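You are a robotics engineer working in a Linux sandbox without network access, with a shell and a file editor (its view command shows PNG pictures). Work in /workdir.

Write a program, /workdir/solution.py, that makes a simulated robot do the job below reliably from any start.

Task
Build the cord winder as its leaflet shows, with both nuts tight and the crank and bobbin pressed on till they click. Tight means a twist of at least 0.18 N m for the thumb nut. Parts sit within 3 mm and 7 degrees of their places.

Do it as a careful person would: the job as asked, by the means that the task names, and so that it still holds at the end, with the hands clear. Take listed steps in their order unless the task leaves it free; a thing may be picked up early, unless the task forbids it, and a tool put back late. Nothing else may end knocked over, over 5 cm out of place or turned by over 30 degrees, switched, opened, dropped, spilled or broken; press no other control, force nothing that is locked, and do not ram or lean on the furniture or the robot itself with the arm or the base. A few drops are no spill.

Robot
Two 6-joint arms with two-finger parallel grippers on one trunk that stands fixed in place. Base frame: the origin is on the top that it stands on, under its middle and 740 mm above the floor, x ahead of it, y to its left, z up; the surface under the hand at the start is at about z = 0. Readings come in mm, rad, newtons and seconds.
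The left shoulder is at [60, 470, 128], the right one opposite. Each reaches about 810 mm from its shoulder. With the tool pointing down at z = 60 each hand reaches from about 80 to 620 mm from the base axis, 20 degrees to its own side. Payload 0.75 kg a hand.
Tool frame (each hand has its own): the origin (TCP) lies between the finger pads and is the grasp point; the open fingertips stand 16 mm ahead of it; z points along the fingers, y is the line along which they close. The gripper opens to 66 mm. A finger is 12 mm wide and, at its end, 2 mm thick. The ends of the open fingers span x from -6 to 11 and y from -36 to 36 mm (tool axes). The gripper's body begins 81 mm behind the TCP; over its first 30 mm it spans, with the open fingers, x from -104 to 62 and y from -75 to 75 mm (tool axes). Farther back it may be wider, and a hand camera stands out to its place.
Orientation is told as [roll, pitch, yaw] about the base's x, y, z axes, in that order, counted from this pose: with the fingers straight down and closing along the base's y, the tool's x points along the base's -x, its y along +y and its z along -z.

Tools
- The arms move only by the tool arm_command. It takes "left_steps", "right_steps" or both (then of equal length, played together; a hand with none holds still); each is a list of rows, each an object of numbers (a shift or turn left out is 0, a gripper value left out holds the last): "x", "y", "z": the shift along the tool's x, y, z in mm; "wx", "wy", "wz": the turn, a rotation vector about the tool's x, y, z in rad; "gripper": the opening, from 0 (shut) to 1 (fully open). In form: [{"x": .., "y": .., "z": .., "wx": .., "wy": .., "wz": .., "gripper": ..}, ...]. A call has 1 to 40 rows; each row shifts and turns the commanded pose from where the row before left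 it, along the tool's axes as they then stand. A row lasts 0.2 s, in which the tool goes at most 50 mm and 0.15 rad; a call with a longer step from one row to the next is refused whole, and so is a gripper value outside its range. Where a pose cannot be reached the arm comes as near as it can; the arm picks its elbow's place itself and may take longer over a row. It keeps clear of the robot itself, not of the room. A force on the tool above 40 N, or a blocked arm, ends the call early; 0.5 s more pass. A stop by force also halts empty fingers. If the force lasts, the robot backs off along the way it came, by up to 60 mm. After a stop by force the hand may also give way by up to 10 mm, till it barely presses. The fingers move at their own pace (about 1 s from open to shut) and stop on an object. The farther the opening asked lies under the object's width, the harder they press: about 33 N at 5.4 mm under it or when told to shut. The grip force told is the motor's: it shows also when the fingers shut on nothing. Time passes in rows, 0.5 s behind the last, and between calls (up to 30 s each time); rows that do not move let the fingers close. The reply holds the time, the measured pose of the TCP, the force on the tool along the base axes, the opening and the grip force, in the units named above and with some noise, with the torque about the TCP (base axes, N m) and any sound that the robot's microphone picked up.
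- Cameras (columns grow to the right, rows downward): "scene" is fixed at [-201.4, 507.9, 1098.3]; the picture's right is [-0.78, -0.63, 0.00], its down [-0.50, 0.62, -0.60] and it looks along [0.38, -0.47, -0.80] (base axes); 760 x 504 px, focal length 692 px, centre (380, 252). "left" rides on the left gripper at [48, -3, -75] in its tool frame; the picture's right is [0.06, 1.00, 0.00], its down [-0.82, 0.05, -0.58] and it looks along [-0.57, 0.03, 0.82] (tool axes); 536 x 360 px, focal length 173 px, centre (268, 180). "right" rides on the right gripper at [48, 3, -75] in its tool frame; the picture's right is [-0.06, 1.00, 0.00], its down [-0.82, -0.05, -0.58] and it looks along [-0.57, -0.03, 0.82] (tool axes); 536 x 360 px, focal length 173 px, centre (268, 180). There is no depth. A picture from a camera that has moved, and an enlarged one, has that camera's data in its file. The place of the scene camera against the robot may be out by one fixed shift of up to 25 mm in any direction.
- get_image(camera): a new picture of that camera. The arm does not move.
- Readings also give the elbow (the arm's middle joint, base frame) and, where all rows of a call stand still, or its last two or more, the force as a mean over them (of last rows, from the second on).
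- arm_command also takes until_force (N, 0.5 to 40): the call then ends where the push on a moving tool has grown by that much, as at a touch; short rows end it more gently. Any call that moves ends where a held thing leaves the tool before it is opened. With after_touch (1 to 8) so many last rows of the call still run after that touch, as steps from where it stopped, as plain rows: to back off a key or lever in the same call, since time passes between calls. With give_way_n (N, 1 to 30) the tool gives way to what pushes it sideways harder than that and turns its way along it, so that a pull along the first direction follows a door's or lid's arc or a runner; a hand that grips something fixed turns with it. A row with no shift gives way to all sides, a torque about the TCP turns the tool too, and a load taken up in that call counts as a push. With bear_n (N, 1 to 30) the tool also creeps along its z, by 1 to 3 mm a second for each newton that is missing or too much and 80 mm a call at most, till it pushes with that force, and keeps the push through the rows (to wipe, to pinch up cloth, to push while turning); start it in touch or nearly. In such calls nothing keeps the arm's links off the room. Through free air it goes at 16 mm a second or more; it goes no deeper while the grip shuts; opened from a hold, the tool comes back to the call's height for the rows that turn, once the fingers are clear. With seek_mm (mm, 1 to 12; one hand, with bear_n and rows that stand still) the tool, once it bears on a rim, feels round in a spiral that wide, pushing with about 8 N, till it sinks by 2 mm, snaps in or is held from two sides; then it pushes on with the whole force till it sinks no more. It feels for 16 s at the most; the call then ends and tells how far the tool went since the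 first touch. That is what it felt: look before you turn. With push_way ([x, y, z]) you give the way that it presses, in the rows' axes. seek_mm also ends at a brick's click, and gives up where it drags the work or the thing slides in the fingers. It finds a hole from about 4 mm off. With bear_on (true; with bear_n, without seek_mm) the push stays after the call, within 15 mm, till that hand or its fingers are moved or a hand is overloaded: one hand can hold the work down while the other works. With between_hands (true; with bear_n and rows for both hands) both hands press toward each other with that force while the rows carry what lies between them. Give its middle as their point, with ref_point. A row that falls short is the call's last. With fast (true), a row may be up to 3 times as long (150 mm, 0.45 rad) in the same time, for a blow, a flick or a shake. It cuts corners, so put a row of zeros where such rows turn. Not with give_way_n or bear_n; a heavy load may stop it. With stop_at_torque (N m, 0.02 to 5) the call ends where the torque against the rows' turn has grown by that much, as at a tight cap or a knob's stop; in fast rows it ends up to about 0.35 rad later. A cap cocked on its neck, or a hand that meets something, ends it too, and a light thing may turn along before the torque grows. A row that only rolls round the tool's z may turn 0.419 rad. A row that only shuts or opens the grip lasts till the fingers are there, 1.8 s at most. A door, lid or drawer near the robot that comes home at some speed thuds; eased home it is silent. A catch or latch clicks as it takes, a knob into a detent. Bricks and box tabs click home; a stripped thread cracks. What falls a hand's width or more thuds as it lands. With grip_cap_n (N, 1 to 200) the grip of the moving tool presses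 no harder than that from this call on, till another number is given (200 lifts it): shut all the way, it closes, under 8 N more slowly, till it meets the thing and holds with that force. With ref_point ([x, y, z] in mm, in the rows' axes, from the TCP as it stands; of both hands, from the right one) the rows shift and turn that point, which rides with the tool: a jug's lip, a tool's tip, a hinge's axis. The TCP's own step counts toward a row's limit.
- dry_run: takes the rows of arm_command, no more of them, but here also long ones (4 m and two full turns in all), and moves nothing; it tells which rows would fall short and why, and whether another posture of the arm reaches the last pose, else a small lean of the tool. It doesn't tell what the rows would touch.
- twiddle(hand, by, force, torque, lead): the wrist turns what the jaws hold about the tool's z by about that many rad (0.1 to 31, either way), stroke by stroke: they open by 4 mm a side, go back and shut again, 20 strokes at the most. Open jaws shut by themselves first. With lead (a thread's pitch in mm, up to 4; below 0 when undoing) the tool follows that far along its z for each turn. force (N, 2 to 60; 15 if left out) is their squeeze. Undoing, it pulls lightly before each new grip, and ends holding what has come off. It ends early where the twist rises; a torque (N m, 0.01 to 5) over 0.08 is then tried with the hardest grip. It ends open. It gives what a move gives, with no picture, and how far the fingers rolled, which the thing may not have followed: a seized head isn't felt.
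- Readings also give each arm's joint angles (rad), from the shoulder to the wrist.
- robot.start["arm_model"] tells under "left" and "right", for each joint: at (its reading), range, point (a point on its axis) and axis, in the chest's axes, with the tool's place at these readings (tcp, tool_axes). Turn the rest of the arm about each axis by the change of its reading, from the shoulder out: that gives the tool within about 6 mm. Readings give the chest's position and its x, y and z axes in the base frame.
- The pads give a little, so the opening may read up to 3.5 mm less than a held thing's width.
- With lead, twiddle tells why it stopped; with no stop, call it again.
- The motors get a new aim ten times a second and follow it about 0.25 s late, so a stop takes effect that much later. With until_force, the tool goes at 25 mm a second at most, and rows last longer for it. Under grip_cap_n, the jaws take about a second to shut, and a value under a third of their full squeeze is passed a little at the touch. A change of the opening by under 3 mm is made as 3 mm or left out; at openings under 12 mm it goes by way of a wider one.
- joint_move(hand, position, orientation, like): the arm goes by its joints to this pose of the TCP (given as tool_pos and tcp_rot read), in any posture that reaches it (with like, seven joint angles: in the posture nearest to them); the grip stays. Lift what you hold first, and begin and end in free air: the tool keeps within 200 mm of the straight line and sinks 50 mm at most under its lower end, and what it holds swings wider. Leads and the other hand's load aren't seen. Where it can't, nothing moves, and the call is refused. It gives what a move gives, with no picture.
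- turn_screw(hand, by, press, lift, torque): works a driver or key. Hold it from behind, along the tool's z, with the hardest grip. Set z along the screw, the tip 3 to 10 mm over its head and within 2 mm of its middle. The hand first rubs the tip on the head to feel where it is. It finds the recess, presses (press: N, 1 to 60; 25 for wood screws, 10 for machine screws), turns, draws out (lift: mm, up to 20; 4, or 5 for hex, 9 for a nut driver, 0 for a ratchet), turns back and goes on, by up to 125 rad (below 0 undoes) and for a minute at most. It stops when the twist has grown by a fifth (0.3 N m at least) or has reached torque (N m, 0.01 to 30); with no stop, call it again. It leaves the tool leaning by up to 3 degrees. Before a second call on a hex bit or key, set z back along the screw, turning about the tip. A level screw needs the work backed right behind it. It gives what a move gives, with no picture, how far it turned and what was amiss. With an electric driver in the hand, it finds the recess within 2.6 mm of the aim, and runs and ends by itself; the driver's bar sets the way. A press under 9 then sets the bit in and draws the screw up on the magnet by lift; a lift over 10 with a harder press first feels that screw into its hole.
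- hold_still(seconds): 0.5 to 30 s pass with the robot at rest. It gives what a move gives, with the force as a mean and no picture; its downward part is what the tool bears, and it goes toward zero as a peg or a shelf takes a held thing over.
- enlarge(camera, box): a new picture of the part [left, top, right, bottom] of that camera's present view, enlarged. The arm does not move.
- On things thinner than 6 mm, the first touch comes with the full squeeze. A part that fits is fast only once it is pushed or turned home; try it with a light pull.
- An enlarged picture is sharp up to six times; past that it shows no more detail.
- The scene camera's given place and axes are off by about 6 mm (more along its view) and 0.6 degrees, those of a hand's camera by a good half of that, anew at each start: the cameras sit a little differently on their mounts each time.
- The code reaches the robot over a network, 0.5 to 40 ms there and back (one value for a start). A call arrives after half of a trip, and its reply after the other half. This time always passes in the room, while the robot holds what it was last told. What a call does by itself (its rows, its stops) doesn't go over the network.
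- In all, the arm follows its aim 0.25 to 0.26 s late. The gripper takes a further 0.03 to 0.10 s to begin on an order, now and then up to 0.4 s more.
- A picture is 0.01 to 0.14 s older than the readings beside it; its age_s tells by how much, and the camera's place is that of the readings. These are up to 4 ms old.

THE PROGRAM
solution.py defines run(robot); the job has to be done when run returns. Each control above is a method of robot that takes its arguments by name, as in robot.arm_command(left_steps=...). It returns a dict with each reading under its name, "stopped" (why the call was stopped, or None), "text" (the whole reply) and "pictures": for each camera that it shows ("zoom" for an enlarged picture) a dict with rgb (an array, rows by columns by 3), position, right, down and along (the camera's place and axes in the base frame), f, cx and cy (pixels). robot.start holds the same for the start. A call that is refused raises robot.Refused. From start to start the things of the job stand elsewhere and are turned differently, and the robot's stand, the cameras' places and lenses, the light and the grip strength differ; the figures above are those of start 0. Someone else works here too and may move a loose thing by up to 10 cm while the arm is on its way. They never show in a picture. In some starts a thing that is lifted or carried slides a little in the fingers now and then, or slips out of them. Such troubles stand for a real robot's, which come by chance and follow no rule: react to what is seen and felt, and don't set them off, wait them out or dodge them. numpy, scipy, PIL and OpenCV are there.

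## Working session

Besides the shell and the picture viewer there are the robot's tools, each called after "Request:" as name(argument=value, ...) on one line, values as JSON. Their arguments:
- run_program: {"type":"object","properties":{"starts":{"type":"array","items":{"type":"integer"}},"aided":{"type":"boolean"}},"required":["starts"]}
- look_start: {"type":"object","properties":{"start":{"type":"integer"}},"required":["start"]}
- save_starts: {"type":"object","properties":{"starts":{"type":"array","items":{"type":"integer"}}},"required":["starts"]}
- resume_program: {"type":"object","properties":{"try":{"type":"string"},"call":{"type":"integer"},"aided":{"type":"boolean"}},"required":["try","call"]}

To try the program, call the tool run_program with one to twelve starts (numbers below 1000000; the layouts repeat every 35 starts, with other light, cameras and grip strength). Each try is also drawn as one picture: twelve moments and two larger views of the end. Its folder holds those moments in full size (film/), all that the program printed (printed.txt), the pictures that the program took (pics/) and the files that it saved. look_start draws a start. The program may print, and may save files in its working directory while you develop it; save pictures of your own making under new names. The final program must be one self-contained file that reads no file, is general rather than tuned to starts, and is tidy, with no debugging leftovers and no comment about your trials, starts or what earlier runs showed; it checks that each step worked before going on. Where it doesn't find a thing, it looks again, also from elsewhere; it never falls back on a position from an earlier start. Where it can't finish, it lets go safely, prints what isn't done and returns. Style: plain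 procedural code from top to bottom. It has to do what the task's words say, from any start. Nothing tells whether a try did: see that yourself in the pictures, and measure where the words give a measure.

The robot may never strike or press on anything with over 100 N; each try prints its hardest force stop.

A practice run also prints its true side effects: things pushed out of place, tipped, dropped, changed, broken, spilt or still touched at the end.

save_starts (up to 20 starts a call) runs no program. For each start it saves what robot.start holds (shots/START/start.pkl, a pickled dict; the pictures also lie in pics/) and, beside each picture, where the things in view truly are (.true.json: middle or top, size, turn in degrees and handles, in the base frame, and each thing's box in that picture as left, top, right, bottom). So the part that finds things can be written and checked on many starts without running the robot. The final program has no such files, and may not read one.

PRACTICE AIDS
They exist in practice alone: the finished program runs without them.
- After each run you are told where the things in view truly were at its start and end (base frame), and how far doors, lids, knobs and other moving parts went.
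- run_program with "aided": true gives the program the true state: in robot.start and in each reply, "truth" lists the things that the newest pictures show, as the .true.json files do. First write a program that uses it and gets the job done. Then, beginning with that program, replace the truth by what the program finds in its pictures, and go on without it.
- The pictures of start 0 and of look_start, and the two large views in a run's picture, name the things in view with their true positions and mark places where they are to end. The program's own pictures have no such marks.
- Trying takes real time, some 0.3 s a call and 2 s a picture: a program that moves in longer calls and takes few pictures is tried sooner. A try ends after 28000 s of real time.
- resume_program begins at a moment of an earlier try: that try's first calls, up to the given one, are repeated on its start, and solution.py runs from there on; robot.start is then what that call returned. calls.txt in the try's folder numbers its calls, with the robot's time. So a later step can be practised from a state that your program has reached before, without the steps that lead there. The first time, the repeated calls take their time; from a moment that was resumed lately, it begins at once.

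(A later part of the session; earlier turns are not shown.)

```bash
cd /workdir && cat src/80_building.py src/90_main.py
```

```text
# ---------------------------------------------------------------- building

TIGHT, PITCH, THREAD = 0.18, 1.0, 6.0
# For the parts that are pressed on: the height of the top, and the opening of the fingers that press it.
PRESSED = dict(bobbin=(30, 23), crank=(13.6, 0))
OFFSETS = [(0, 0), (0, 0), (0, 0)] + [(0.9 * np.cos(a), 0.9 * np.sin(a)) for a in np.arange(6) * 2.1 + np.arange(6) // 3]


def sight_base(job, arm):
    """Measures the board's pose afresh from where the hand is. Returns whether it is found about where it was."""
    tiles = snap(arm, WIDE)
    screens = assembled(job) + ([thing(arm['load'], tiles[0]['tool'])] if arm['load'] else [])
    fits, frame = [], job['board']
    for shifts in [(0, 0)], [(0, y) for y in range(-24, 25, 8)], [(x, 0) for x in range(-40, 41, 8)]:
        fits += [fit_board(tiles, frame @ pose(*shift), screens, (6, 3, 1.5, 0.8), (3, 3, 0.05, 0.0005, 0.0005, 0.03))
                 for shift in shifts]
        frame, slab, pins = max(fits, key=lambda result: result[1] + result[2] / 2)
        if slab > 0.78 and pins > 0.35 and norm(gap(frame, job['board'])[:3]) < 2:
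            break
    if slab > 0.6:
        job['board'] = level(frame)
    return slab > 0.6


def seek_base(job, arm):
    """Looks for a board that is not where it was, from high above and from several sides."""
    for number, roll in enumerate((0, 1.5, -1.5, 2.6, -2.6)):
        goal = board_view(job, arm, roll, 2.4 * number, 280)
        if goal is not None:
            travel(job, arm, goal)
            both = sight_board(job, snap(arm, WIDE))
            if both:
                job['board'] = level(both[0][0])
                return
    raise RuntimeError('the base is not to be seen')


def sight_pin(job, arm, step):
    """Shifts the board's pose to a close-up of the step's pin, or of all that the cover goes onto."""
    if step['pin'] is None:
        marks = BOARD[1:] + [solid(moved(part['pose'], piece['points']), piece['paint'])
                             for part in job['built'] for piece in KINDS[part['kind']]['solids']]
        tiles, screens = close_ups(arm, 'cover', raised(job['board'] @ step['seat'], -10), 12), []
        spread = (1.5, 1.5, 0.5, 0.002, 0.002, 0.004)
    else:
        x, y, radius, tip = step['pin']
        marks = [pin(x, y, radius, tip)] + rims(tip, radius - 0.75, x=x, y=y)
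        tiles = snap(arm, [box_around(arm, moved(job['board'], [(x, y, tip)]), 0)])
        screens = [thing(arm['load'], tiles[0]['tool'])]
        screens += [(solids if tip < 80 else [piece for piece in solids if piece['paint'] != 'steel'], frame)
                    for solids, frame in assembled(job)]
        spread = (1.5, 1.5, 0.01, 0.0001, 0.0001, 0.0001)
    frame, support, _ = fit(marks, job['board'], tiles, screens, spread, (3, 1.6, 0.9, 0.5), 0.4)
    if support.sum() / (len(support) + 10) > 0.4:
        job['board'] = level(frame)


def tool_for(job, arm, seat, height):
    """The tool's pose that holds the load over its seat, with its foot at this height."""
    return job['board'] @ raised(seat, height - seat[2, 3]) @ inv(arm['load']['pose'])


def foot_height(arm, step):
    return moved(tool_pose(arm) @ arm['load']['pose'], step['bores'])[:, 2].max()


def over_seat(job, arm, seat, back=0.0):
    """The pose that holds the load over its seat, clear of the work, or so far back from there; None if out of reach."""
    tool = tool_for(job, arm, seat, seat[2, 3])
    ahead = tool[:3, 0] * (1, 1, 0) / norm(tool[:2, 0])
    return lifted(arm, pose(*(-back * ahead)) @ tool, job['top'] + hang(arm, tool) + 9)


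def peek_pose(job, arm, step, seat):
    """A pose near the seat from which the camera looks past the load at the pin, as straight down as can be."""
    best = np.inf, over_seat(job, arm, seat)
    for back in range(-20, 100, 10) if step['pin'] else ():
        tool = over_seat(job, arm, seat, back)
        if tool is not None and headroom(job, arm, tool) > 12:
            tip = moved(job['board'], (*step['pin'][:2], step['pin'][3]))
            view = dict(camera=tool @ arm['mount'], f=arm['f'], centre=np.array([WIDTH, HEIGHT]) / 2)
            ray = np.linspace(view['camera'][:3, 3], tip, 50)
            free = clearance(ray, [thing(arm['load'], tool)] + fingers_at(tool, arm['opening'])).min()
            if free > 6 and pixels(view, tip)[1] > 22 and norm((ray[0] - tip)[:2]) < best[0]:
                best = norm((ray[0] - tip)[:2]), tool
    return best[1]


def enter(job, arm, step):
    """Carries the held part to its pin and gets its bore over the tip. Returns the seat that it is bound for."""
    for _ in range(3):
        cost, seat = best_seat(job, arm, step, arm['load']['pose'], arm['opening'], obstacles(job, None))
        if cost > 150:
            raise RuntimeError('the place of the %s is out of reach' % step['name'])
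        travel(job, arm, peek_pose(job, arm, step, seat))
        if sight_base(job, arm):
            break
        seek_base(job, arm)
    for count, offset in enumerate(OFFSETS):
        if count:
            withdraw(arm, 12)
            slide(arm, over_seat(job, arm, seat))
            slide(arm, peek_pose(job, arm, step, seat), calm=True)
            sight_base(job, arm)
        sight_load(arm)
        sight_pin(job, arm, step)
        slide(arm, over_seat(job, arm, seat), calm=step['pin'] is None)
        slide(arm, tool_for(job, arm, seat, step['entry'] + 7))
        sight_load(arm)
        goal = pose(*offset) @ tool_for(job, arm, seat, step['entry'] - 1)
        poise(arm, goal, 5, 0.5, moved(arm['load']['pose'], step['bores']))
        dip(arm, tool_for(job, arm, seat, step['last'] - 6)[2, 3], 2.5)
        if foot_height(arm, step) < step['last'] - 2.5:
            sight_load(arm)
            if foot_height(arm, step) < step['last'] - 2.5:
                return seat
    raise RuntimeError('the %s does not go onto its pin' % step['name'])


def lower(job, arm, step, seat):
    """Slides the held part down its pin to its seat, and rocks it where it catches."""
    catches = 0
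    while foot_height(arm, step) > seat[2, 3] + 0.8:
        before = foot_height(arm, step)
        slide(arm, tool_for(job, arm, seat, max(before - 10, seat[2, 3] - 1.5 - 2.5 * catches)), pace=6)
        if foot_height(arm, step) > before - 1:
            catches += 1
            if foot_height(arm, step) < seat[2, 3] + 2.5 + 2 * (step['kind'] in PRESSED):
                break
            if catches > 3:
                raise RuntimeError('the %s catches on its way down' % step['name'])
            rock = np.eye(6)[5] * (0.12 if step['kind'] in ('medium', 'small') else 0) + 0.7 * SWAY
            drive(arm, swaying(arm['aim'], rock))


def swing_room(job, arm):
    """The two angles between which the wrist can roll with the hand clear of everything tall."""
    ends = []
    for way in -1, 1:
        q = arm['q'].copy()
        while way * q[5] < 2.75 and headroom(job, arm, true_chain(arm, q + np.eye(6)[5] * 0.1 * way)[0]) > 5:
            q[5] += 0.1 * way
        ends.append(q[5])
    return ends


def regrip(job, arm, nut, angle):
    """Opens the fingers round a nut on its stud, rolls the wrist to an angle, and takes a new grip, true to its middle."""
    set_fingers(arm, KINDS['nut']['width'] + 9)
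    roll(arm, angle - arm['q'][5])
    nut['pose'], support = fit_resting(job, 'nut', [nut['pose']], close_ups(arm, 'nut', nut['pose'], 10), 6, 1)
    if support < 0.5:
        raise RuntimeError('the nut is not between the fingers')
    tool = tool_pose(arm)
    x, y, z = moved(inv(tool), nut['pose'][:3, 3])
    if abs(x) > 2 or abs(y) > 2.5 or not 17.5 < z < 23.5:
        grip(job, arm, nut, tool)
    else:
        set_fingers(arm, 0)
    if not holding(arm):
        raise RuntimeError('the fingers have lost the nut')


def screw_on(job, arm, step):
    """Runs the held nut down its stud stroke by stroke, and tightens it in small steps while measuring the twist.

    Fingers that slip far round a tight nut roll off it, so they take a new grip after every few such steps.
    """
    first, last = swing_room(job, arm)
    rest = min(foot_height(arm, step) - step['seat'][2, 3], THREAD)
    nut = dict(kind='nut', on_pin=True, pose=raised(level(tool_pose(arm) @ arm['load']['pose']), step['seat'][2, 3] + rest))
    turned, slipped, strained, twists = 0.0, 0.0, 0, []
    while turned < 70 and strained < 25:
        angle = 0.07 if strained else 1.05 if turned < (rest - 1.2) * 2 * PI / PITCH else 0.27
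        if arm['q'][5] + angle > last + 0.2 or arm['reply']['stopped']:
            regrip(job, arm, nut, first)
            slipped = 0.0
        elif slipped > 0.2 or strained % 5 == 4:
            regrip(job, arm, nut, arm['q'][5] + (PI / 2 if arm['q'][5] < first + PI / 2 else -PI / 2))
            slipped = 0.0
        twists.append(roll(arm, angle))
        met = np.array(twists) - min(np.median(twists[:20]), 0.07)
        turned, slipped, strained = turned + angle, slipped + angle * (met[-1] > 0.2), (strained + 1) * (met[-1] > 0.09)
        twist = np.sort(met[-strained:])[-3:].mean()
        if strained >= 6 and twist > TIGHT + (0.09 if strained < 16 else 0.02):
            print('%s: tight at %.2f N m' % (step['name'], twist))
            return
    raise RuntimeError('the %s does not get tight' % step['name'])


def press_on(job, arm, step, seat):
    """Presses the part that rests on its shaft home with the fingertips."""
    top, opening = PRESSED[step['kind']]
    held = arm['load']['pose']
    let_go(job, arm)
    for _ in range(3):
        if arm['clicks']:
            return
        goal = job['board'] @ seat @ inv(held)
        goal = pose(*moved(job['board'] @ seat, (0, 0, top + 2)), rz=heading(goal) + PI) @ DOWN @ pose(x=-PAD_X, z=-FINGER_TIP)
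        slide(arm, raised(goal, 12), opening=opening)
        poise(arm, goal, 5, 1.2, TIP_CORNERS)
        dip(arm, goal[2, 3] - 3, 4)
        bear_down(arm, 32)
        rise(job, arm)
        set_fingers(arm, FULL_OPENING)
        sight_base(job, arm)
    if not arm['clicks']:
        job['upturned'] = step['kind'] in REVERSIBLE
        raise RuntimeError('the %s does not click' % step['name'])


def sight_on_pin(job, arm, step, seat, heights):
    """The pose on the board of a part that is seen on its pin, sought at some heights over its seat; or None."""
    kind, fits = KINDS[step['kind']], []
    tiles = close_ups(arm, step['kind'], job['board'] @ raised(seat, np.mean(heights)), 8 + max(heights))
    for height in heights:
        frame, support = fit_part(kind, job['board'] @ raised(seat, height), tiles, assembled(job), (1, 1, 2, 0.03, 0.03, 0.1), 3)
        aside = (moved(inv(job['board']) @ frame, step['bores']) - moved(seat, step['bores']))[:, :2]
        if support > 0.48 and norm(aside, axis=1).max() < 2.5 and tilt(frame) < 0.1 and frame[2, 3] > seat[2, 3] - 3.5:
            fits.append((support, frame))
    if not fits:
        return None
    frame = max(fits, key=lambda result: result[0])[1]
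    return inv(job['board']) @ (fit_eye(frame, tiles) if step['kind'] == 'guide' else frame)


def finish(job, arm, seat, step):
    """Brings a part that is held on its pin home, lets go, and checks from above that it sits in its place."""
    arm['load']['on_pin'] = True
    if step['kind'] == 'nut':
        screw_on(job, arm, step)
    else:
        lower(job, arm, step, seat)
    if step['kind'] in PRESSED:
        press_on(job, arm, step, seat)
    else:
        let_go(job, arm)
    frame = sight_on_pin(job, arm, step, seat, [0])
    if frame is None and sight_base(job, arm):
        frame = sight_on_pin(job, arm, step, seat, [0])
    if (frame is None or frame[2, 3] > seat[2, 3] + 2.8
            or step['keyed'] and abs(wrapped(heading(frame) - heading(seat), KINDS[step['kind']]['period'])) > 0.1):
        raise RuntimeError('the %s does not sit in its place' % step['name'])
    job['built'].append(dict(kind=step['kind'], pose=pose(*seat[:3, 3], rz=heading(frame))))
    job['top'] = max(job['top'], moved(seat, corners(KINDS[step['kind']]['solids']))[:, 2].max())


# ---------------------------------------------------------------- the job

def bring(job, step):
    """Fetches a step's part and gets it onto its pin. Returns the arm that holds it, and its seat."""
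    for _ in range(5):
        arm, direct = take(job, step)
        if direct:
            return arm, enter(job, arm, step)
        set_down(job, arm, step)
    raise RuntimeError('the %s cannot be taken the right way up' % step['name'])


def free_hands(job, step):
    """Lifts both hands clear. What they carry is set down, and what is on its pin stays there."""
    for arm in job['arms'].values():
        read(arm, arm['robot'].hold_still(seconds=0.5))
        arm['trim'] = np.zeros(6)
        if holding(arm) and not arm['load'].get('on_pin'):
            relax(arm)
            rise(job, arm)
            set_down(job, arm, step)
        else:
            let_go(job, arm)


def regain(job, step):
    """After a mishap, takes hold of the part again where it was left on its pin, or else seeks and brings it anew.

    A bobbin that would not click is upside down: it is taken off, and brought anew the other way up.
    """
    free_hands(job, step)
    place = job['board'] @ raised(step['seat'], 60) @ DOWN
    arm = take_turn(job, min(job['arms'], key=lambda hand: stretch(job['arms'][hand], place)))
    seek_base(job, arm)
    part, points = dict(kind=step['kind'], pose=job['board'] @ seats(job, step)[0]), obstacles(job, None)
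    _, tool = min(((20 * abs(lean) + off_middle(part, tool) + hindrance(job, arm, tool, width, points), tool)
                   for lean, width, tool in grasps(job, part)), key=lambda option: option[0])
    clear = max(job['top'], step['entry'] + corners(KINDS[step['kind']]['solids'])[:, 2].max())
    travel(job, arm, lifted(arm, tool, clear + 22), FULL_OPENING)
    sight_base(job, arm)
    frame = sight_on_pin(job, arm, step, seats(job, step)[0], np.arange(0, step['last'] - step['seat'][2, 3] - 2, 4))
    if frame is None:
        job['upturned'] = False
        look_around(job)
        return bring(job, step)
    grip(job, arm, dict(part, pose=job['board'] @ frame), tool)
    if job['upturned']:
        job['upturned'] = False
        rise(job, arm)
        set_down(job, arm, step)
        job['loose'][-1].update(pose=end_for_end(job['loose'][-1]), moves=0)
        return bring(job, step)
    return arm, min(seats(job, step), key=lambda seat: abs(wrapped(heading(seat) - heading(frame))))


def retire(job, arm):
    """Lowers whatever a hand still holds onto what lies under it, lets go, and takes the arm out of the way."""
    if holding(arm):
        tool = tool_pose(arm)
        sink(arm, raised(tool, hang(arm, tool) - tool[2, 3]))
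        let_go(job, arm)
    park(job, arm)


def get_ready(job):
    """Finds the board, learns the arms' errors from it, and finds the parts."""
    views = survey(job)
    board = spot_board(refresh(job, views))
    if board is None:
        raise RuntimeError('the base is not to be seen')
    job['board'] = board
    calibrate(job)
    take_stock(job, views)


def run(robot):
    clicks = []
    job = dict(arms={hand: make_arm(robot, hand, clicks) for hand in ('left', 'right')}, top=66.0, built=[],
               surveys=0, misses=[], failed=[], upturned=False)
    chart_room(job, np.zeros(GRID.shape[:2], bool))
    mishaps = 0
    while len(job['built']) < len(STEPS) and mishaps < 6:
        step = STEPS[len(job['built'])]
        try:
            if 'loose' not in job:
                get_ready(job)
            finish(job, *(regain if mishaps else bring)(job, step), step)
        except Exception as trouble:
            print('%s: %s' % (step['name'], trouble))
            mishaps += 1
        else:
            print('%s: in place' % step['name'])
            mishaps = 0
            clicks.clear()
            job['failed'].clear()
    with suppress(Exception):
        free_hands(job, step)
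    for arm in job['arms'].values():
        with suppress(Exception):
            retire(job, arm)
    left = [step['name'] for step in STEPS[len(job['built']):]]
    print('Not done: ' + ', '.join(left) if left else 'The cord winder is built.')
```

```bash
cd /workdir && cat dev_hooks.py | head -150; ls runs/039_start15 | tail -30; ls runs/037_start15 | tail -30
```

```text
import pickle, time, os, glob
from PIL import Image
np.set_printoptions(precision=2, suppress=True, linewidth=200)
def N(T): return numbers(T) * [1, 1, 1, 57.3, 57.3, 57.3]
def F(v): return '[' + ' '.join('%.1f' % x for x in np.ravel(v)) + ']'
def slim(tiles): return [{k: t[k] for k in ('rgb', 'f', 'centre', 'q', 'opening', 'hand', 'tool', 'camera')} for t in tiles]
def bare(job):
    return dict(job, arms={h: {k: v for k, v in a.items() if k not in ('robot', 'reply')} for h, a in job['arms'].items()})
DEV = dict(calls=0, t=0.0, log=None, n=0, job=None, shots=[], reply=None)


def L(*a):
    if DEV['log'] is None: DEV['log'] = open('log.txt', 'w')
    print('%d/%.0f' % (DEV['calls'], DEV['t']), *a, file=DEV['log'], flush=True)


class Counted:
    def __init__(self, robot): self._r = robot; self.start = robot.start; self.Refused = robot.Refused
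    def __getattr__(self, name):
        f = getattr(self._r, name)
        def g(*a, **k):
            DEV['calls'] += 1
            if DEV['t'] > DEV.get('limit', 3000): L('!! time limit'); raise SystemExit
            r = f(*a, **k); DEV['t'] = r.get('t', DEV['t'])
            extra = [l for l in r['text'].split('\n') if not l.startswith(('t:', 'left_', 'right_', 'chest')) and l.strip() and 'joints allow' not in l and 'stops so far' not in l]
            if r.get('stopped'): extra.append(' '.join('%s %s %s open %s' % (h, r[h + '_tool_pos'], r[h + '_tcp_rot'], r[h + '_opening']) for h in ('left', 'right') if h in r['stopped']))
            if name not in ('enlarge', 'hold_still', 'get_image') and extra: L('   >>', name, ' | '.join(extra)[:400])
            if r.get('truth'): DEV['truth'] = r['truth']
            return r
        return g


def _wrap(name, after, before=None):
    f = globals()[name]
    def g(*a, **k):
        t0 = time.process_time(); s = before(*a, **k) if before else None
        try: r = f(*a, **k)
        except Exception as e:
            if not getattr(e, 'seen', 0):
                import traceback
                L('!!', name, e if isinstance(e, RuntimeError) else traceback.format_exc()); e.seen = 1; keep('err')
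            raise
        DEV['s'] = s; after(r, time.process_time() - t0, *a, **k); return r
    globals()[name] = g


def keep(tag):
    for k, tiles in enumerate(DEV['shots'][-2:]):
        pickle.dump(dict(tiles=slim(tiles), job=bare(DEV['job'])), open('%s_%d_%d.pkl' % (tag, DEV['calls'], k), 'wb'))


def checkpoint(job, tag):
    pickle.dump(dict(job=bare(job), calls=DEV['calls'], fresh=1), open('ck_%s.pkl' % tag, 'wb')); L('checkpoint', tag)


CLICKS = []
def attach(robot, path):
    D = pickle.load(open(path, 'rb')); job = DEV['job'] = D['job']; DEV['calls'] = D.get('calls', 111); robot = Counted(robot)
    job.setdefault('surveys', 1); job.setdefault('misses', []); job.setdefault('upturned', False); job.setdefault('failed', [])
    for a in job['arms'].values():
        a['clicks'] = CLICKS
        if 'signs' not in a:
            a['signs'] = np.r_[np.ones(5), np.sign(a['axes'][5] @ a['tool'][:3, 2])]
            for k in 'at', 'aim', 'trim': a[k] = a[k] * a['signs']
            a['axes'] = a['axes'] * a['signs'][:, None]; a['errors'][5] *= a['signs'][5]
        pass; a['robot'] = robot; read(a, robot.hold_still(seconds=0.5))
        if 'fresh' not in D: anchor(a)
    return job, D


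def overlay(tiles, things, tag):
    ims = []
    for t in tiles:
        img = t['rgb'].copy()
        for solids, T in things:
            P, _, _ = outline(solids, T, t['camera'], t['fingers'], 1.2)
            for u in pixels(t, moved(T, P)):
                if 0 <= u[0] < WIDTH - 1 and 0 <= u[1] < HEIGHT - 1: img[int(u[1]):int(u[1]) + 2, int(u[0]):int(u[0]) + 2] = (0, 255, 0)
        ims.append(img)
    Image.fromarray(np.hstack(ims)).save('v%04d_%s.jpg' % (DEV['calls'], tag), quality=85)


def _snap(r, dt, *a): DEV['shots'] = DEV['shots'][-3:] + [r]
def _fit_part(r, dt, kind, guess, tiles, *a):
    DEV['fit'] = (kind, guess, tiles, r)
def _last(tag):
    kind, guess, tiles, (frame, support) = DEV['fit']; overlay(tiles, [(kind['solids'], frame)], tag)
    return 'sup %.2f d %s' % (support, F(gap(guess, frame) * [1, 1, 1, 57.3, 57.3, 57.3]))
_wrap('snap', _snap)
_wrap('fit_part', _fit_part)
_wrap('choose', lambda r, dt, job, step: L('choose', step['name'], F(middle(r[0])), 'score %.2f' % r[0]['score'], r[1][0]['hand'], 'lean %.0f' % (180 - 57.3 * tilt(r[1][1])), 'direct' if r[1][2] else 'relay', '%.0fs' % dt))
_wrap('find_again', lambda r, dt, job, arm, part: L(' find', r and (F(middle(r) - middle(part)), 'sup %.2f score %.2f' % (r['support'], r['score']))) or (r is None and len(glob.glob('find_*')) < 12 and keep('find')))
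def _miss(arm, goal, probes):
    landing = true_chain(arm, arm['q'] + shoulder_step(arm, arm['q'], tool_pose(arm)[2, 3] - goal[2, 3]))[0]
    return norm((moved(landing, probes) - moved(goal, probes))[:, :2], axis=1).max()
_wrap('poise', lambda r, dt, *a: DEV.update(goal=a[1], probes=a[4]) or L('  poise miss %.2f calls %d' % (_miss(a[0], a[1], a[4]), DEV['calls'] - DEV['s'])), lambda *a: DEV['calls'])
_wrap('dip', lambda r, dt, arm, *a: a[1] and L('  dip left %.1f calls %d force %s' % (tool_pose(arm)[2, 3] - a[0], DEV['calls'] - DEV['s'], F(arm['force'])), 'off', F(DEV['goal'][:3, :3].T @ ((moved(tool_pose(arm), DEV['probes']) - moved(DEV['goal'], DEV['probes'])).mean(0) * (1, 1, 0)))[:-5] if 'goal' in DEV else ''), lambda *a: DEV['calls'])
_wrap('sight_load', lambda r, dt, arm, *a: L('  load', _last('load'), 'held', F(arm['load']['pose'][:3, 3]), 'open %.1f' % arm['opening']))
def _fit_board(r, dt, *a): DEV.setdefault('fb', []).append(r)
_wrap('fit_board', _fit_board)
_wrap('sight_base', lambda r, dt, job, arm: L('  base', r, ' '.join('%.2f/%.2f' % f[1:] for f in DEV['fb']), 'd', F(N(inv(DEV['s']) @ job['board'])[[0, 1, 5]])) or overlay(DEV['shots'][-1], [(BOARD, job['board'])], 'board'), lambda job, *a: DEV.update(fb=[]) or job['board'])
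_wrap('seek_base', lambda r, dt, job, arm: L('  seek', F(N(job['board'])[[0, 1, 5]])))
_wrap('roll', lambda r, dt, arm, a: 0 < a < 1.1 and DEV.setdefault('tw', []).append('%.0f' % (100 * r) + ('(stop %.1f)' % arm['opening'] if arm['reply']['stopped'] else '')))
def _regrip(job, arm, nut, angle): L('  tw', ' '.join(DEV['tw'])); DEV['tw'] = []
_wrap('regrip', lambda r, dt, job, arm, nut, a: L('  regrip', _last('nut'), 'nut', F(nut['pose'][:3, 3]), 'in tool', F(moved(inv(DEV['shots'][-1][0]['tool']), nut['pose'][:3, 3]))), _regrip)
_wrap('screw_on', lambda r, dt, *a: L('  screwed', r, ' '.join(DEV['tw'])), lambda *a: DEV.update(tw=[]))
_wrap('fit', lambda r, dt, solids, guess, tiles, *a, **k: DEV.update(rawfit=(r[0], r[1].sum() / (len(r[1]) + 10), solids, tiles)))
_wrap('sight_pin', lambda r, dt, job, arm, step: L('  pin sup %.2f' % DEV['rawfit'][1], 'd', F(N(inv(DEV['s'] @ step['seat']) @ DEV['rawfit'][0] @ step['seat']))) or overlay(DEV['rawfit'][3], [(DEV['rawfit'][2], DEV['rawfit'][0])], 'pin'), lambda job, *a: job['board'])
_wrap('lower', lambda r, dt, job, arm, step, seat: L('  lowered to %.1f calls %d force %s' % (foot_height(arm, step) - seat[2, 3], DEV['calls'] - DEV['s'], F(arm['force']))), lambda *a: DEV['calls'])
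_wrap('sight_on_pin', lambda r, dt, job, arm, step, seat, h: L(' on_pin', None if r is None else F(N(inv(seat) @ r)), _last('seated')) or (r is None and keep('seated')))
_wrap('take_stock', lambda r, dt, job, views: (len(glob.glob('stock_*')) < 3 and pickle.dump(dict(job=bare(job), views=[slim(v) for v in views]), open('stock_%d.pkl' % DEV['calls'], 'wb'))) or L('stock %.0fs' % dt, ' '.join('%s%s%.2f%s' % (p['kind'], F(middle(p)[:2]), p['score'], '*' * int(tilt(p['pose']) > 0.5)) for p in job['loose'])))


def _entered(seat, dt, job, arm, step):
    tool = tool_pose(arm); f = tool @ arm['load']['pose']; b = job['board']
    d = (moved(f, step['bores']) - moved(b @ seat, step['bores'])) * (1, 1, 0)
    L('  entered', step['kind'], arm['hand'], 'off', F((d @ tool[:3, :3])[:, :2]), 'tilt %.1f' % (57.3 * tilt(f)))
_wrap('enter', _entered)
_wrap('set_fingers', lambda r, dt, arm, o: o == 0 and L('  shut to %.1f force %.1f' % (arm['opening'], arm['reply'][arm['hand'] + '_grip_force'])))

def _drive(r, dt, arm, *a): DEV.setdefault('dr', []).append('%s%s' % (F(arm['force']), '%.1f' % tool_pose(arm)[2, 3]))
_wrap('drive', _drive)
_wrap('bear_down', lambda r, dt, arm, *a: L('  pressed', bool(arm['clicks']), 'moved', F(tool_pose(arm)[:3, 3] - DEV['s']), ' '.join(DEV['dr'][-5:])), lambda arm, *a: DEV.update(dr=[]) or tool_pose(arm)[:3, 3])
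_wrap('fit_eye', lambda r, dt, frame, tiles: L('   eye %.1f %.1fs' % (57.3 * heading(inv(frame) @ r), dt)) or overlay(tiles, [(EYE, r)], 'eye'))
for _n in 'take', 'grip', 'press_on', 'travel', 'bring', 'survey': _wrap(_n, lambda *a: None)
_wrap('regain', lambda *a: None, lambda job, step: checkpoint(job, str(DEV['calls'])))
_wrap('set_down', lambda r, dt, job, arm, step: L(' set down', F(job['loose'][-1]['pose'][:3, 3])))
_wrap('finish', lambda r, dt, job, arm, seat, step: L('DONE', step['name'], 'cpu %.0f' % time.process_time()) or checkpoint(job, str(DEV['calls'])))
_wrap('get_ready', lambda r, dt, job: L('ready', F(N(job['board']))) or checkpoint(job, str(DEV['calls'])), lambda job: DEV.update(job=job))
_wrap('fit_errors', lambda r, dt, arms, s, b: DEV.update(cal=r[1]))
_wrap('calibrate', lambda r, dt, job: L('cal', F(DEV['cal']), 'mounts', ' '.join('%.2f' % a['mount_support'] for a in job['arms'].values())))
main_run = run


def find_checkpoint(robot):
    """The checkpoint that belongs to the moment that is resumed."""
    import glob
    for path in sorted(glob.glob('/workdir/runs/*/ck_*.pkl'))[::-1]:
        n = path.split('ck_')[1][:-4]
        log = path.split('ck_')[0] + 'log.txt'
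        for l in open(log):
            if l.rstrip().endswith('checkpoint ' + n) and abs(float(l.split()[0].split('/')[1]) - robot.start['t']) < 0.6:
                D = pickle.load(open(path, 'rb'))
                q = np.array(robot.start['right_joint angles'])[JOINTS], np.array(robot.start['left_joint angles'])[JOINTS]
                if all(abs(D['job']['arms'][h]['q'][:3] - v[:3]).max() < 0.03 for h, v in zip(('right', 'left'), q)): return path


def go_on(robot, mishap=0, steps=1, **state):
seated_1280_0.pkl
seated_1280_1.pkl
seated_987_0.pkl
seated_987_1.pkl
solution.py
stock_1031.pkl
v0985_board.jpg
v0987_seated.jpg
v1048_load.jpg
v1051_load.jpg
v1080_load.jpg
v1083_load.jpg
v1109_load.jpg
v1116_board.jpg
v1118_load.jpg
v1120_pin.jpg
v1124_load.jpg
v1132_load.jpg
v1137_nut.jpg
v1147_nut.jpg
v1157_nut.jpg
v1167_nut.jpg
v1177_nut.jpg
v1197_nut.jpg
v1230_nut.jpg
v1256_nut.jpg
v1272_nut.jpg
v1280_seated.jpg
v1285_board.jpg
v1287_seated.jpg
film
film.png
log.txt
pics
printed.txt
seated_721_0.pkl
seated_721_1.pkl
seated_956_0.pkl
seated_956_1.pkl
solution.py
stock_770.pkl
v0719_board.jpg
v0721_seated.jpg
v0786_load.jpg
v0792_board.jpg
v0794_load.jpg
v0796_pin.jpg
v0800_load.jpg
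v0809_load.jpg
v0817_nut.jpg
v0827_nut.jpg
v0837_nut.jpg
v0847_nut.jpg
v0859_nut.jpg
v0893_nut.jpg
v0927_nut.jpg
v0948_nut.jpg
v0956_seated.jpg
v0961_board.jpg
v0963_seated.jpg
```

```bash
cd /workdir && cat src/30_arms.py src/45_travel.py src/50_calibration.py
```

```text
# ---------------------------------------------------------------- arms

JOINTS = [0, 1, 3, 4, 5, 6]
# Half the dead band that friction gives each joint.
SLACK = np.array([0.0055, 0.016, 0.0095, 0.007, 0.008, 0.0065])
STIFFNESS = np.array([265e3, 265e3, 227e3, 37e3, 37e3, 10e3])
SWAY = np.array([0.014, -0.028, 0.017, 0.017, -0.017, 0.015])
FULL_OPENING = 66.0


def camera_pose(picture):
    u, _, v = np.linalg.svd(np.array([picture['right'], picture['down'], picture['along']], float).T)
    return placed(u @ v, picture['position'])


def read_tool(reply, hand):
    return placed(Rotation.from_euler('xyz', reply[hand + '_tcp_rot']).as_matrix() @ DOWN[:3, :3], reply[hand + '_tool_pos'])


def make_arm(robot, hand, clicks):
    """An arm's model and state. Its last joint is counted the way in which the tool turns about its own z.

    clicks is the list in which both arms note the clicks that they hear.
    """
    model = robot.start['arm_model'][hand]
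    chest = np.array(robot.start['chest position'])
    axes = np.array(model['axis'])[JOINTS]
    u, _, v = np.linalg.svd(np.array(model['tool_axes']).T)
    signs = np.r_[np.ones(5), np.sign(axes[5] @ (u @ v)[:, 2])]
    mount = inv(read_tool(robot.start, hand)) @ camera_pose(robot.start['pictures'][hand])
    arm = dict(robot=robot, hand=hand, signs=signs, at=np.array(model['at'])[JOINTS] * signs,
               range=np.array(model['range'])[JOINTS], points=np.array(model['point'])[JOINTS] + chest,
               axes=axes * (signs / norm(axes, axis=1))[:, None], tool=placed(u @ v, model['tcp'] + chest),
               errors=np.zeros(11), mount=mount, f=robot.start['pictures'][hand]['f'], load=None, clicks=clicks)
    arm['shoulder'] = arm['points'][1]
    read(arm, robot.start)
    anchor(arm)
    return arm


def chain(arm, q):
    """The tool's pose as the robot reckons it, and the Jacobian there."""
    frame, points, axes = np.eye(4), [], []
    for point, axis, angle in zip(arm['points'], arm['axes'], q - arm['at']):
        points.append(moved(frame, point))
        axes.append(frame[:3, :3] @ axis)
        rotation = turn(axis * angle)
        frame = frame @ placed(rotation, point - rotation @ point)
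    frame = frame @ arm['tool']
    return frame, np.c_[np.cross(axes, frame[:3, 3] - points), axes].T


def true_chain(arm, q):
    """Like chain, with the joint offsets, the bending and the lean of the stand that were measured."""
    errors = arm['errors']
    levers = np.sin([q[1], q[1] + q[2], q[1] + q[2] + q[4]])
    bending = errors[6:9] * [0.6 * levers[0] + 0.4 * levers[1], levers[1] + 0.2 * levers[2], levers[2]]
    frame, jacobian = chain(arm, q + errors[:6] + [0, bending[0], bending[1], 0, bending[2], 0])
    return pose(rx=errors[9], ry=errors[10]) @ frame, jacobian


def tool_pose(arm):
    return true_chain(arm, arm['q'])[0]


def solve(arm, goal, q=None, model=true_chain):
    """Joint angles that put the tool at the goal, or None if there are none nearby."""
    if q is None:
        out = goal[:3, 3] - 200 * goal[:3, 2] - arm['shoulder']
        azimuth = np.arctan2(out[1], out[0]) * np.sign(arm['axes'][0, 2])
        spread = np.arccos(min(norm(out) / 606, 0.98))
        upper = np.arctan2(norm(out[:2]), out[2]) - spread
        q = np.array([azimuth, upper, 2 * spread, 0, PI - upper - 2 * spread, 0])
        q[5] = numbers(inv(chain(arm, q)[0]) @ goal)[5]
    for _ in range(15):
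        frame, jacobian = model(arm, q)
        step = np.linalg.lstsq(jacobian, gap(frame, goal), rcond=None)[0]
        largest = abs(step).max()
        q = q + step * min(1, 0.5 / (largest + 1e-12))
        if largest < 2e-4:
            return q
    return None


def stretch(arm, goal):
    """How far the wrist is from the shoulder with the tool at the goal."""
    return norm(goal[:3, 3] - 200 * goal[:3, 2] - arm['shoulder'])


def elbow_room(arm, goal):
    """How much farther the elbow may swing out past the arm's base, where a wall may stand."""
    out = goal[:3, 3] - 200 * goal[:3, 2] - arm['shoulder']
    upper = np.arctan2(norm(out[:2]), out[2]) - np.arccos(min(norm(out) / 606, 1)) - 0.2
    return 72 - 300 * np.sin(upper) * out[1] / norm(out[:2]) * np.sign(arm['shoulder'][1])


def reachable(arm, goal):
    """Joint angles for the goal if it lies comfortably within the arm's reach, else None."""
    if stretch(arm, goal) > 582 or elbow_room(arm, goal) < 15:
        return None
    q = solve(arm, goal)
    if q is None:
        return None
    q[5] = wrapped(q[5])
    inside = (q > arm['range'][:, 0] + 0.03).all() and (q < arm['range'][:, 1] - 0.03).all()
    return q if inside and q[4] > 0.3 and abs(q[3]) < 1.6 else None


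def aim_for(arm, q):
    """The aim about which the joints hang at these angles, in the middle of their dead bands."""
    return q - (0, 0.014 + 0.011 * np.sin(q[1]), 0.008, 0, 0, 0) + arm['trim']


def retrim(arm, q, share):
    """Learns from how the joints have missed the angles that they were to come to rest at."""
    arm['trim'] = np.clip(arm['trim'] + share * (q - arm['q']), -0.04, 0.04)


def read(arm, reply):
    hand = arm['hand']
    q = np.array(reply[hand + '_joint angles'])[JOINTS] * arm['signs']
    finer = solve(arm, read_tool(reply, hand), q, chain)
    arm['q'] = q if finer is None else finer
    arm['opening'] = reply[hand + '_opening']
    arm['force'] = np.array(reply.get(hand + '_mean force', reply[hand + '_contact_force']))
    arm['clicks'] += [line for line in reply['text'].splitlines() if line.startswith('heard') and ('snap' in line or 'click' in line)]
    arm['reply'] = reply


def anchor(arm):
    """Takes the arm to be at rest in the middle of its dead band, and counts the next moves from there."""
    arm['trim'] = np.zeros(6)
    arm['aim'] = aim_for(arm, arm['q'])
    arm['told'] = chain(arm, arm['aim'])[0]


def send(arm, rows):
    """Plays some rows. Returns why they were stopped, if they were."""
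    for first in range(0, len(rows), 40):
        read(arm, arm['robot'].arm_command(**{arm['hand'] + '_steps': rows[first:first + 40]}))
        if arm['reply']['stopped'] or 'out of reach' in arm['reply']['text']:
            anchor(arm)
            break
    return arm['reply']['stopped']


def roll(arm, angle):
    """Turns the wrist alone. Returns the twist about the upright that it then meets, in N m."""
    count = int(abs(angle) / 0.4) + 1
    each = round(angle / count, 4)
    arm['aim'] = arm['aim'] + np.eye(6)[5] * each * count
    arm['told'] = arm['told'] @ pose(rz=each * count)
    send(arm, [dict(wz=each)] * count)
    return arm['reply'][arm['hand'] + '_moment'][2]


def drive(arm, aims, opening=None):
    """Sends a row for each joint aim, or more where it is too far for one."""
    rows = []
    for aim in aims:
        step = numbers(inv(arm['told']) @ chain(arm, aim)[0])
        for part in np.linspace(arm['aim'], aim, int(max(norm(step[:3]) / 45, norm(step[3:]) / 0.135)) + 2)[1:]:
            step = numbers(inv(arm['told']) @ chain(arm, part)[0])
            step = np.r_[step[:3].round(1), step[3:].round(4)]
            arm['told'] = arm['told'] @ pose(*step)
            rows.append(dict(zip(('x', 'y', 'z', 'wx', 'wy', 'wz'), step.tolist())))
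        arm['aim'] = aim
    if opening is not None:
        rows[0]['gripper'] = float(np.clip(opening / FULL_OPENING, 0, 1))
    if send(arm, rows):
        raise RuntimeError('the %s arm was %s' % (arm['hand'], arm['reply']['stopped']))


def swaying(aim, sway=SWAY):
    """Aims that swing ever less about one aim, which leaves the joints in the middle of their dead bands."""
    return [aim + sway * (1 - i / 10) * (-1) ** (i // 2) for i in range(8)] + [aim]


def line(arm, start, end, via=None, pace=30.0):
    """Joint angles, a row apart, that take the tool from start to end: straight, or curved toward via."""
    a, b = (true_chain(arm, q)[0] for q in (start, end))
    via = (a[:3, 3] + b[:3, 3]) / 2 if via is None else via
    length = 2 * max(norm(via - a[:3, 3]), norm(via - b[:3, 3]))
    swing = sum(abs(numbers(inv(true_chain(arm, start + (end - start) * s)[0])
                            @ true_chain(arm, start + (end - start) * (s + 0.25))[0])[3:]) for s in np.arange(4) / 4)
    count = int(max(length / pace, norm(swing) / 0.11)) + 2
    speeds = np.minimum(np.minimum(np.arange(count) + 1, count - np.arange(count)), 2)
    path = [start]
    for s in np.cumsum(speeds) / speeds.sum():
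        goal = true_chain(arm, start + (end - start) * s)[0]
        goal[:3, 3] = (1 - s) ** 2 * a[:3, 3] + 2 * s * (1 - s) * via + s ** 2 * b[:3, 3]
        path.append(solve(arm, goal, path[-1]))
        if path[-1] is None:
            return None


def follow(arm, path, calm=True, opening=None):
    """Drives along a path, leading each joint by its dead band, and comes to rest at the end."""
    leads = 0.8 * SLACK * np.clip((path[1:] - path[:-1]) / 0.002, -1, 1)
    aims = [aim_for(arm, q) + lead for q, lead in zip(path[1:], leads)]
    rest = aim_for(arm, path[-1])
    drive(arm, aims + (swaying(rest) if calm else [aims[-1], rest]), opening)
    if calm:
        retrim(arm, path[-1], 0.5)


def slide(arm, goal, calm=False, opening=None, pace=12.0):
    """Moves the tool straight to a pose nearby."""
    end = None if goal is None else solve(arm, goal, arm['q'])
    path = None if end is None else line(arm, arm['q'], end, pace=pace)
    if path is None:
        raise RuntimeError('a pose is out of reach')
    follow(arm, path, calm, opening)


def shoulder_step(arm, q, drop):
    """The change of the joints with which the shoulder alone lowers the tool by this much."""
    return np.eye(6)[1] * drop / -true_chain(arm, q)[1][2, 1]


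def poise(arm, goal, height, within, probes):
    """Brings the tool to rest so far above the goal that the shoulder alone will lower it there.

    The other joints then stay in their dead bands, which makes the landing exact. It is judged at
    the probes, points in the frame of the tool.
    """
    end = solve(arm, goal, arm['q'])
    if end is None:
        raise RuntimeError('a pose is out of reach')
    above = end - shoulder_step(arm, end, height)
    for count in range(8):
        aim = aim_for(arm, above)
        drive(arm, swaying(aim - shoulder_step(arm, end, 3)) + [aim + 0.8 * SLACK * np.eye(6)[1]] * 2)
        drop = tool_pose(arm)[2, 3] - goal[2, 3]
        landing = true_chain(arm, arm['q'] + shoulder_step(arm, arm['q'], drop))[0]
        miss = norm((moved(landing, probes) - moved(goal, probes))[:, :2], axis=1).max()
        if miss < within * (1 + count / 6) and drop > 1.5:
            break
        if drop > height + 6 and count:
            raise RuntimeError('something is in the way of the %s hand' % arm['hand'])
        retrim(arm, above, np.clip(miss / 4, 0.4, 0.8))


def springiness(arm):
    """How far the tool gives way upward for each newton."""
    return (true_chain(arm, arm['q'])[1][2] ** 2 / STIFFNESS).sum()


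def dip(arm, height, force):
    """Goes on lowering the tool by the shoulder alone, to a height or till it presses with about this force."""
    spare = force * springiness(arm) + 1
    for _ in range(6):
        before = tool_pose(arm)[2, 3]
        stride = min(before - height, spare)
        if stride < 0.7:
            break
        step = shoulder_step(arm, arm['q'], stride)
        drive(arm, [arm['aim'] + step] * 2)
        spare -= stride - (before - tool_pose(arm)[2, 3])


def bear_down(arm, most):
    """Presses straight down, harder by steps, till something clicks or the force is reached; then eases off."""
    rest, step = arm['aim'], -3 * true_chain(arm, arm['q'])[1][2] / STIFFNESS
    for _ in range(int(most / 3) + 5):
        if arm['clicks'] or arm['force'][2] > most or norm(arm['force']) > most + 3:
            break
        drive(arm, [arm['aim'] + step] * 3)
    drive(arm, np.linspace(arm['aim'], rest, 4)[1:])


def withdraw(arm, height):
    """Takes back a dip, and lifts the tool by the shoulder alone, so that it drags nothing aside."""
    aim = arm['aim'].copy()
    aim[1] = aim_for(arm, arm['q'])[1] - SLACK[1]
    drive(arm, [aim, aim - shoulder_step(arm, arm['q'], height)])


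def set_fingers(arm, opening):
    drive(arm, [arm['aim']], opening)


def relax(arm):
    """Takes the strain off an arm that leans on something."""
    drive(arm, [aim_for(arm, arm['q'])] * 2)


# ---------------------------------------------------------------- getting about

BODY = np.array([(x, y, z) for x in (-104, -20, 62) for y in (-75, 0, 75) for z in (-81, -130)], float)
SWING = 135.0
POLE_RADIUS, BASE_RADIUS = 45.0, 75.0
# A wall may stand this far to the side of an arm's base.
WALL = 120.0


def chart_room(job, tall):
    """Stores how far each cell of the grid lies from anything tall; below zero, it lies inside."""
    tall = tall | (norm(GRID, axis=2) < POLE_RADIUS)
    for arm in job['arms'].values():
        tall = tall | (norm(GRID - arm['shoulder'][:2], axis=2) < BASE_RADIUS)
        tall = tall | (GRID[..., 1] * np.sign(arm['shoulder'][1]) > abs(arm['shoulder'][1]) + WALL)
    outside, inside = (cv2.distanceTransform(np.uint8(mask), cv2.DIST_L2, 5) for mask in (~tall, tall))
    job['room'] = (outside - inside) * CELL


def charted(chart, points):
    """The values of a top view under some points."""
    return sample(chart, (np.atleast_2d(points)[None, :, :2] - GRID[0, 0]) / CELL + 0.5, cv2.BORDER_REPLICATE)[0]


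def headroom(job, arm, tool):
    """How far the gripper's body and the arm stay from tall things, the table and the work."""
    body = moved(tool, BODY)
    forearm = np.linspace(arm['shoulder'], moved(tool, (0, 0, -200)), 20)
    over_board = (abs(moved(inv(job['board']), body)[:, :2]) < (160, 80)).all(1) if 'board' in job else False
    return min(charted(job['room'], body).min(), norm(forearm[:, :2], axis=1).min() - POLE_RADIUS - 30,
               (body[:, 2] - np.where(over_board, job['top'], 10)).min(), elbow_room(arm, tool))


def lifted(arm, frame, height):
    """The pose raised to a height, and leaned as little as the arm's reach allows; or None."""
    position = np.r_[frame[:2, 3], max(height, frame[2, 3])]
    axis = np.cross(position - arm['shoulder'], (0, 0, 1))
    for lean in sorted(np.arange(-0.9, 0.9, 0.06), key=abs):
        leaned = placed(turn(axis / norm(axis) * lean) @ frame[:3, :3], position)
        if reachable(arm, leaned) is not None:
            return leaned
    return None


def in_the_open(job, arm, frame):
    """The pose shifted to the nearest spot where the hand can roll freely."""
    near = abs(norm(GRID - arm['shoulder'][:2], axis=2) - 380) < 150
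    spots = GRID[near & (job['room'] >= min(SWING, job['room'][near].max()))]
    return placed(frame[:3, :3], np.r_[spots[np.argmin(norm(spots - frame[:2, 3], axis=1))], frame[2, 3]])


def route(arm, stops, bend):
    """One path from where the arm is through some poses, or None; its longest leg is bent along the base's x."""
    ends = [None if stop is None else reachable(arm, stop) for stop in stops]
    if any(q is None for q in ends):
        return None
    spots = np.array([frame[:3, 3] for frame in [tool_pose(arm)] + stops])
    longest = np.argmax(norm(np.diff(spots[:, :2], axis=0), axis=1))
    path = [arm['q']]
    for leg, end in enumerate(ends):
        if abs(end - path[-1]).max() > 0.01 or len(path) == 1 and leg == len(ends) - 1:
            piece = line(arm, path[-1], end, spots[leg:leg + 2].mean(0) + (bend * (leg == longest), 0, 0))
            if piece is None:
                return None
            path += list(piece[1:])
    path[-1] = ends[-1]


def hang(arm, tool):
    """How far the fingers and what they hold reach below the tool's origin."""
    things = fingers_at(tool, FULL_OPENING) + ([thing(arm['load'], tool)] if arm['load'] else [])
    return tool[2, 3] - min(moved(frame, corners(solids))[:, 2].min() for solids, frame in things)


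def travel(job, arm, goal, opening=None):
    """Takes the tool up, across at a height that clears the work, and down to the goal, round whatever is tall."""
    if goal is None:
        raise RuntimeError('a pose is out of reach')
    ends = tool_pose(arm), goal
    height = job['top'] + max(hang(arm, frame) for frame in ends) + 22
    up, down = (lifted(arm, frame, height) for frame in ends)
    hubs = [lifted(arm, in_the_open(job, arm, frame), height) for frame in ends]
    wanted = min(15, *(headroom(job, arm, frame) - 3 for frame in ends))
    best, path = -np.inf, None
    for stops, bend in ([], 0), ([], 120), (hubs, 0), (hubs, 120), (hubs, -120), (hubs, 240):
        candidate = route(arm, [up, *stops, down, goal], bend)
        room = -np.inf if candidate is None else min(headroom(job, arm, true_chain(arm, q)[0]) for q in candidate)
        if room > best:
            best, path = room, candidate
        if best >= wanted:
            break
    if path is None:
        raise RuntimeError('the %s arm has no way to a pose' % arm['hand'])
    follow(arm, path, True, opening)


def park(job, arm):
    """Takes an arm out of the way, to its own side."""
    goal = pose(280, 0.85 * arm['shoulder'][1], 200, rz=-0.3 * np.sign(arm['shoulder'][1])) @ DOWN
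    if norm(gap(tool_pose(arm), goal)[:3]) > 30:
        travel(job, arm, goal)


def take_turn(job, hand):
    """Parks the other arm and returns this one."""
    park(job, job['arms']['left' if hand == 'right' else 'right'])
    return job['arms'][hand]


# ---------------------------------------------------------------- the board, and the arms' own errors

FINGER_VIEWS = [(178, 150, 268, 210), (268, 150, 358, 210), (178, 150, 357, 270)]
SURVEY = dict(right=(-500, -380, -260, -140, -40), left=(330, 210, 90))
# How far ahead a survey runs, how far its stations are shifted inward, and how far inward the camera faces.
VANTAGES = [(310, 0, PI / 2), (270, 60, PI / 2), (350, 30, 2.2), (290, 90, 0.6)]


def fit_mount(arm, tiles):
    """The camera's place on the hand from the outline of the open fingers, and how well edges bear it out."""
    wedges = [solid(FINGERS[side][0]['points'] + [0, side * tiles[0]['opening'] / 2, 0], 'finger') for side in (1, -1)]
    views = [dict(tile, camera=arm['mount'], fingers=[]) for tile in tiles]
    results = []
    for shift in np.vstack([np.zeros(3), 4 * np.eye(3), -4 * np.eye(3)]):
        frame, support, _ = fit(wedges, pose(*shift), views, [], [6, 6, 6, 0.005, 0.005, 0.005], (8, 5, 3, 1.5, 0.8), 2.0)
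        results.append((support.mean(), inv(frame) @ arm['mount']))
    return max(results, key=lambda result: result[0])


def spot_board(tiles):
    """The rough pose of the board, by its colour and size; which end is which stays open."""
    wood, _ = top_view(tiles, lambda tile: painted(tile, 'wood'), BOARD_TOP - 4)
    frame, contrast = rectangle(wood, 280, 124, 30, np.radians(np.arange(0, 180, 3)))
    return frame if contrast > 0.3 else None


def fit_board(tiles, guess, screens, reaches, spread=(20, 20, 20, 0.08, 0.08, 0.1)):
    """The board's pose, and how well the edges bear out its slab and its pins."""
    frame = guess
    if len(reaches) > 3:
        frame = fit(SLAB, guess, tiles, screens, spread, reaches[:-3], 3.0)[0]
    frame, support, owner = fit(BOARD, frame, tiles, screens, spread, reaches[-3:], 1.5)
    slab, pins = support[owner == 0], support[owner > 0]
    return frame, slab.sum() / (len(slab) + 10), pins.sum() / (len(pins) + 10)


def fit_errors(arms, sightings, board):
    """Adjusts the errors of both arms, their cameras' places and the board's pose to sightings of the board."""
    each = np.r_[0.015, 0.015, 0.015, 0.04, 0.04, 0.04, 0.01, 0.01, 0.005, 0.008, 0.008, [0.4] * 3, [0.003] * 3]
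    scale = np.r_[each, each, 30, 30, 0.1]

    def apply(scaled):
        values = scaled * scale
        for arm, own in zip(arms.values(), values[:-3].reshape(2, -1)):
            arm['errors'], arm['mount'] = own[:11], pose(*own[11:]) @ arm['finger_mount']
        return board @ pose(values[-3], values[-2], rz=values[-1])

    def misfit(scaled):
        frame = apply(scaled)
        return np.array([numbers(inv(frame) @ true_chain(arms[hand], q)[0] @ arms[hand]['mount'] @ seen)
                         for hand, q, seen in sightings]) / [0.4, 0.4, 0.5, 0.004, 0.003, 0.002]

    def tempered(scaled):
        residual = misfit(scaled)
        return np.r_[(residual / (1 + (residual ** 2).mean(1, keepdims=True) / 4) ** 0.35).ravel(), scaled]

    result = least_squares(tempered, np.zeros(len(scale)), max_nfev=15).x
    return apply(result), np.sqrt((misfit(result) ** 2).mean(1))


def survey(job):
    """Wide pictures of the whole table from both hands, a list for each place. Each survey takes other places."""
    views = []
    x, shift, facing = VANTAGES[job['surveys'] % len(VANTAGES)]
    job['surveys'] += 1
    for hand, stations in SURVEY.items():
        arm = take_turn(job, hand)
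        side = np.sign(arm['shoulder'][1])
        for y in stations:
            goal = lifted(arm, pose(x, y - side * shift, rz=-side * facing) @ DOWN, 200)
            if goal is None or headroom(job, arm, goal) < 10:
                continue
            travel(job, arm, goal, FULL_OPENING)
            views.append(snap(arm, WIDE))
            if 'finger_mount' not in arm or arm['mount_support'] < 0.8:
                support, mount = fit_mount(arm, snap(arm, FINGER_VIEWS))
                if support > arm.get('mount_support', 0):
                    arm.update(mount_support=support, finger_mount=mount, mount=mount)
    return views


def refresh(job, views):
    """All pictures of some views, placed by the newest calibration."""
    return [posed(tile, job['arms'][tile['hand']]) for view in views for tile in view]


def board_view(job, arm, roll, bearing, height):
    """A pose that shows the board from above and aside, with the hand rolled by this much; or None."""
    middle = job['board'][:3, 3]
    inward = (arm['shoulder'] - middle) * (1, 1, 0) / norm((arm['shoulder'] - middle)[:2])
    for back in range(0, 320, 20):
        eye = middle + inward * back + 60 * np.array([np.cos(bearing), np.sin(bearing), 0]) + (0, 0, height)
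        lean = 0.55 * np.cross((0, 0, -1), (middle - eye) / norm(middle - eye))
        rotation = turn(lean) @ turn((0, 0, np.arctan2(-inward[1], -inward[0]) + roll)) @ DOWN[:3, :3]
        goal = placed(rotation, eye - rotation @ arm['mount'][:3, 3])
        if stretch(arm, goal) < 565 and reachable(arm, goal) is not None and headroom(job, arm, goal) > 15:
            return goal
    return None


def sight_board(job, tiles):
    """Fits the board to one view, both ways round. Returns the two fits, or None."""
    guesses = [job['board']]
    spotted = spot_board(tiles)
    if spotted is not None:
        guesses.append(spotted @ pose(rz=PI * (spotted[:3, 0] @ job['board'][:3, 0] < 0)))
    fits = []
    for guess in guesses:
        one = fit_board(tiles, guess, [], (20, 12, 7, 4, 2, 1))
        fits.append((one, fit_board(tiles, one[0] @ pose(rz=PI), [], (2, 1))))
    best = max(fits, key=lambda both: max(slab + pins for _, slab, pins in both))
    return best if max(slab for _, slab, _ in best) > 0.55 else None


def calibrate(job):
    """Learns each arm's errors, and the board's pose, from views of the board with the hand rolled all round."""
    sighted = []
    for hand in ('left', 'right'):
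        arm, count = take_turn(job, hand), 0
        for number, roll in enumerate((-2.6, -1.5, -0.5, 0.5, 1.5, 2.6, 2.0, 1.0, 0.0, -1.0, -2.0)):
            goal = board_view(job, arm, roll, 2.4 * number, 215 + 50 * (number % 2))
            if goal is None or count == 6:
                continue
            travel(job, arm, goal)
            tiles = snap(arm, WIDE)
            both = sight_board(job, tiles)
            if both:
                sighted.append([(pins, (hand, arm['q'], inv(tiles[0]['camera']) @ frame)) for frame, _, pins in both])
                way = int(np.argmax([sum(both[side][0] for both in sighted) for side in (0, 1)]))
                sightings = [both[way][1] for both in sighted if both[way][0] > 0.5] or [sighted[-1][way][1]]
                board, misfit = fit_errors(job['arms'], sightings, job['board'] @ pose(rz=PI * way))
                job['board'] = board @ pose(rz=PI * way)
                count = sum(seen[0] == hand and error < 2 for seen, error in zip(sightings, misfit))
        if count < 3:
            raise RuntimeError('the %s hand does not make out the base' % hand)
    job['board'] = fit_errors(job['arms'], [seen for seen, error in zip(sightings, misfit) if error < 2], board)[0]
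```

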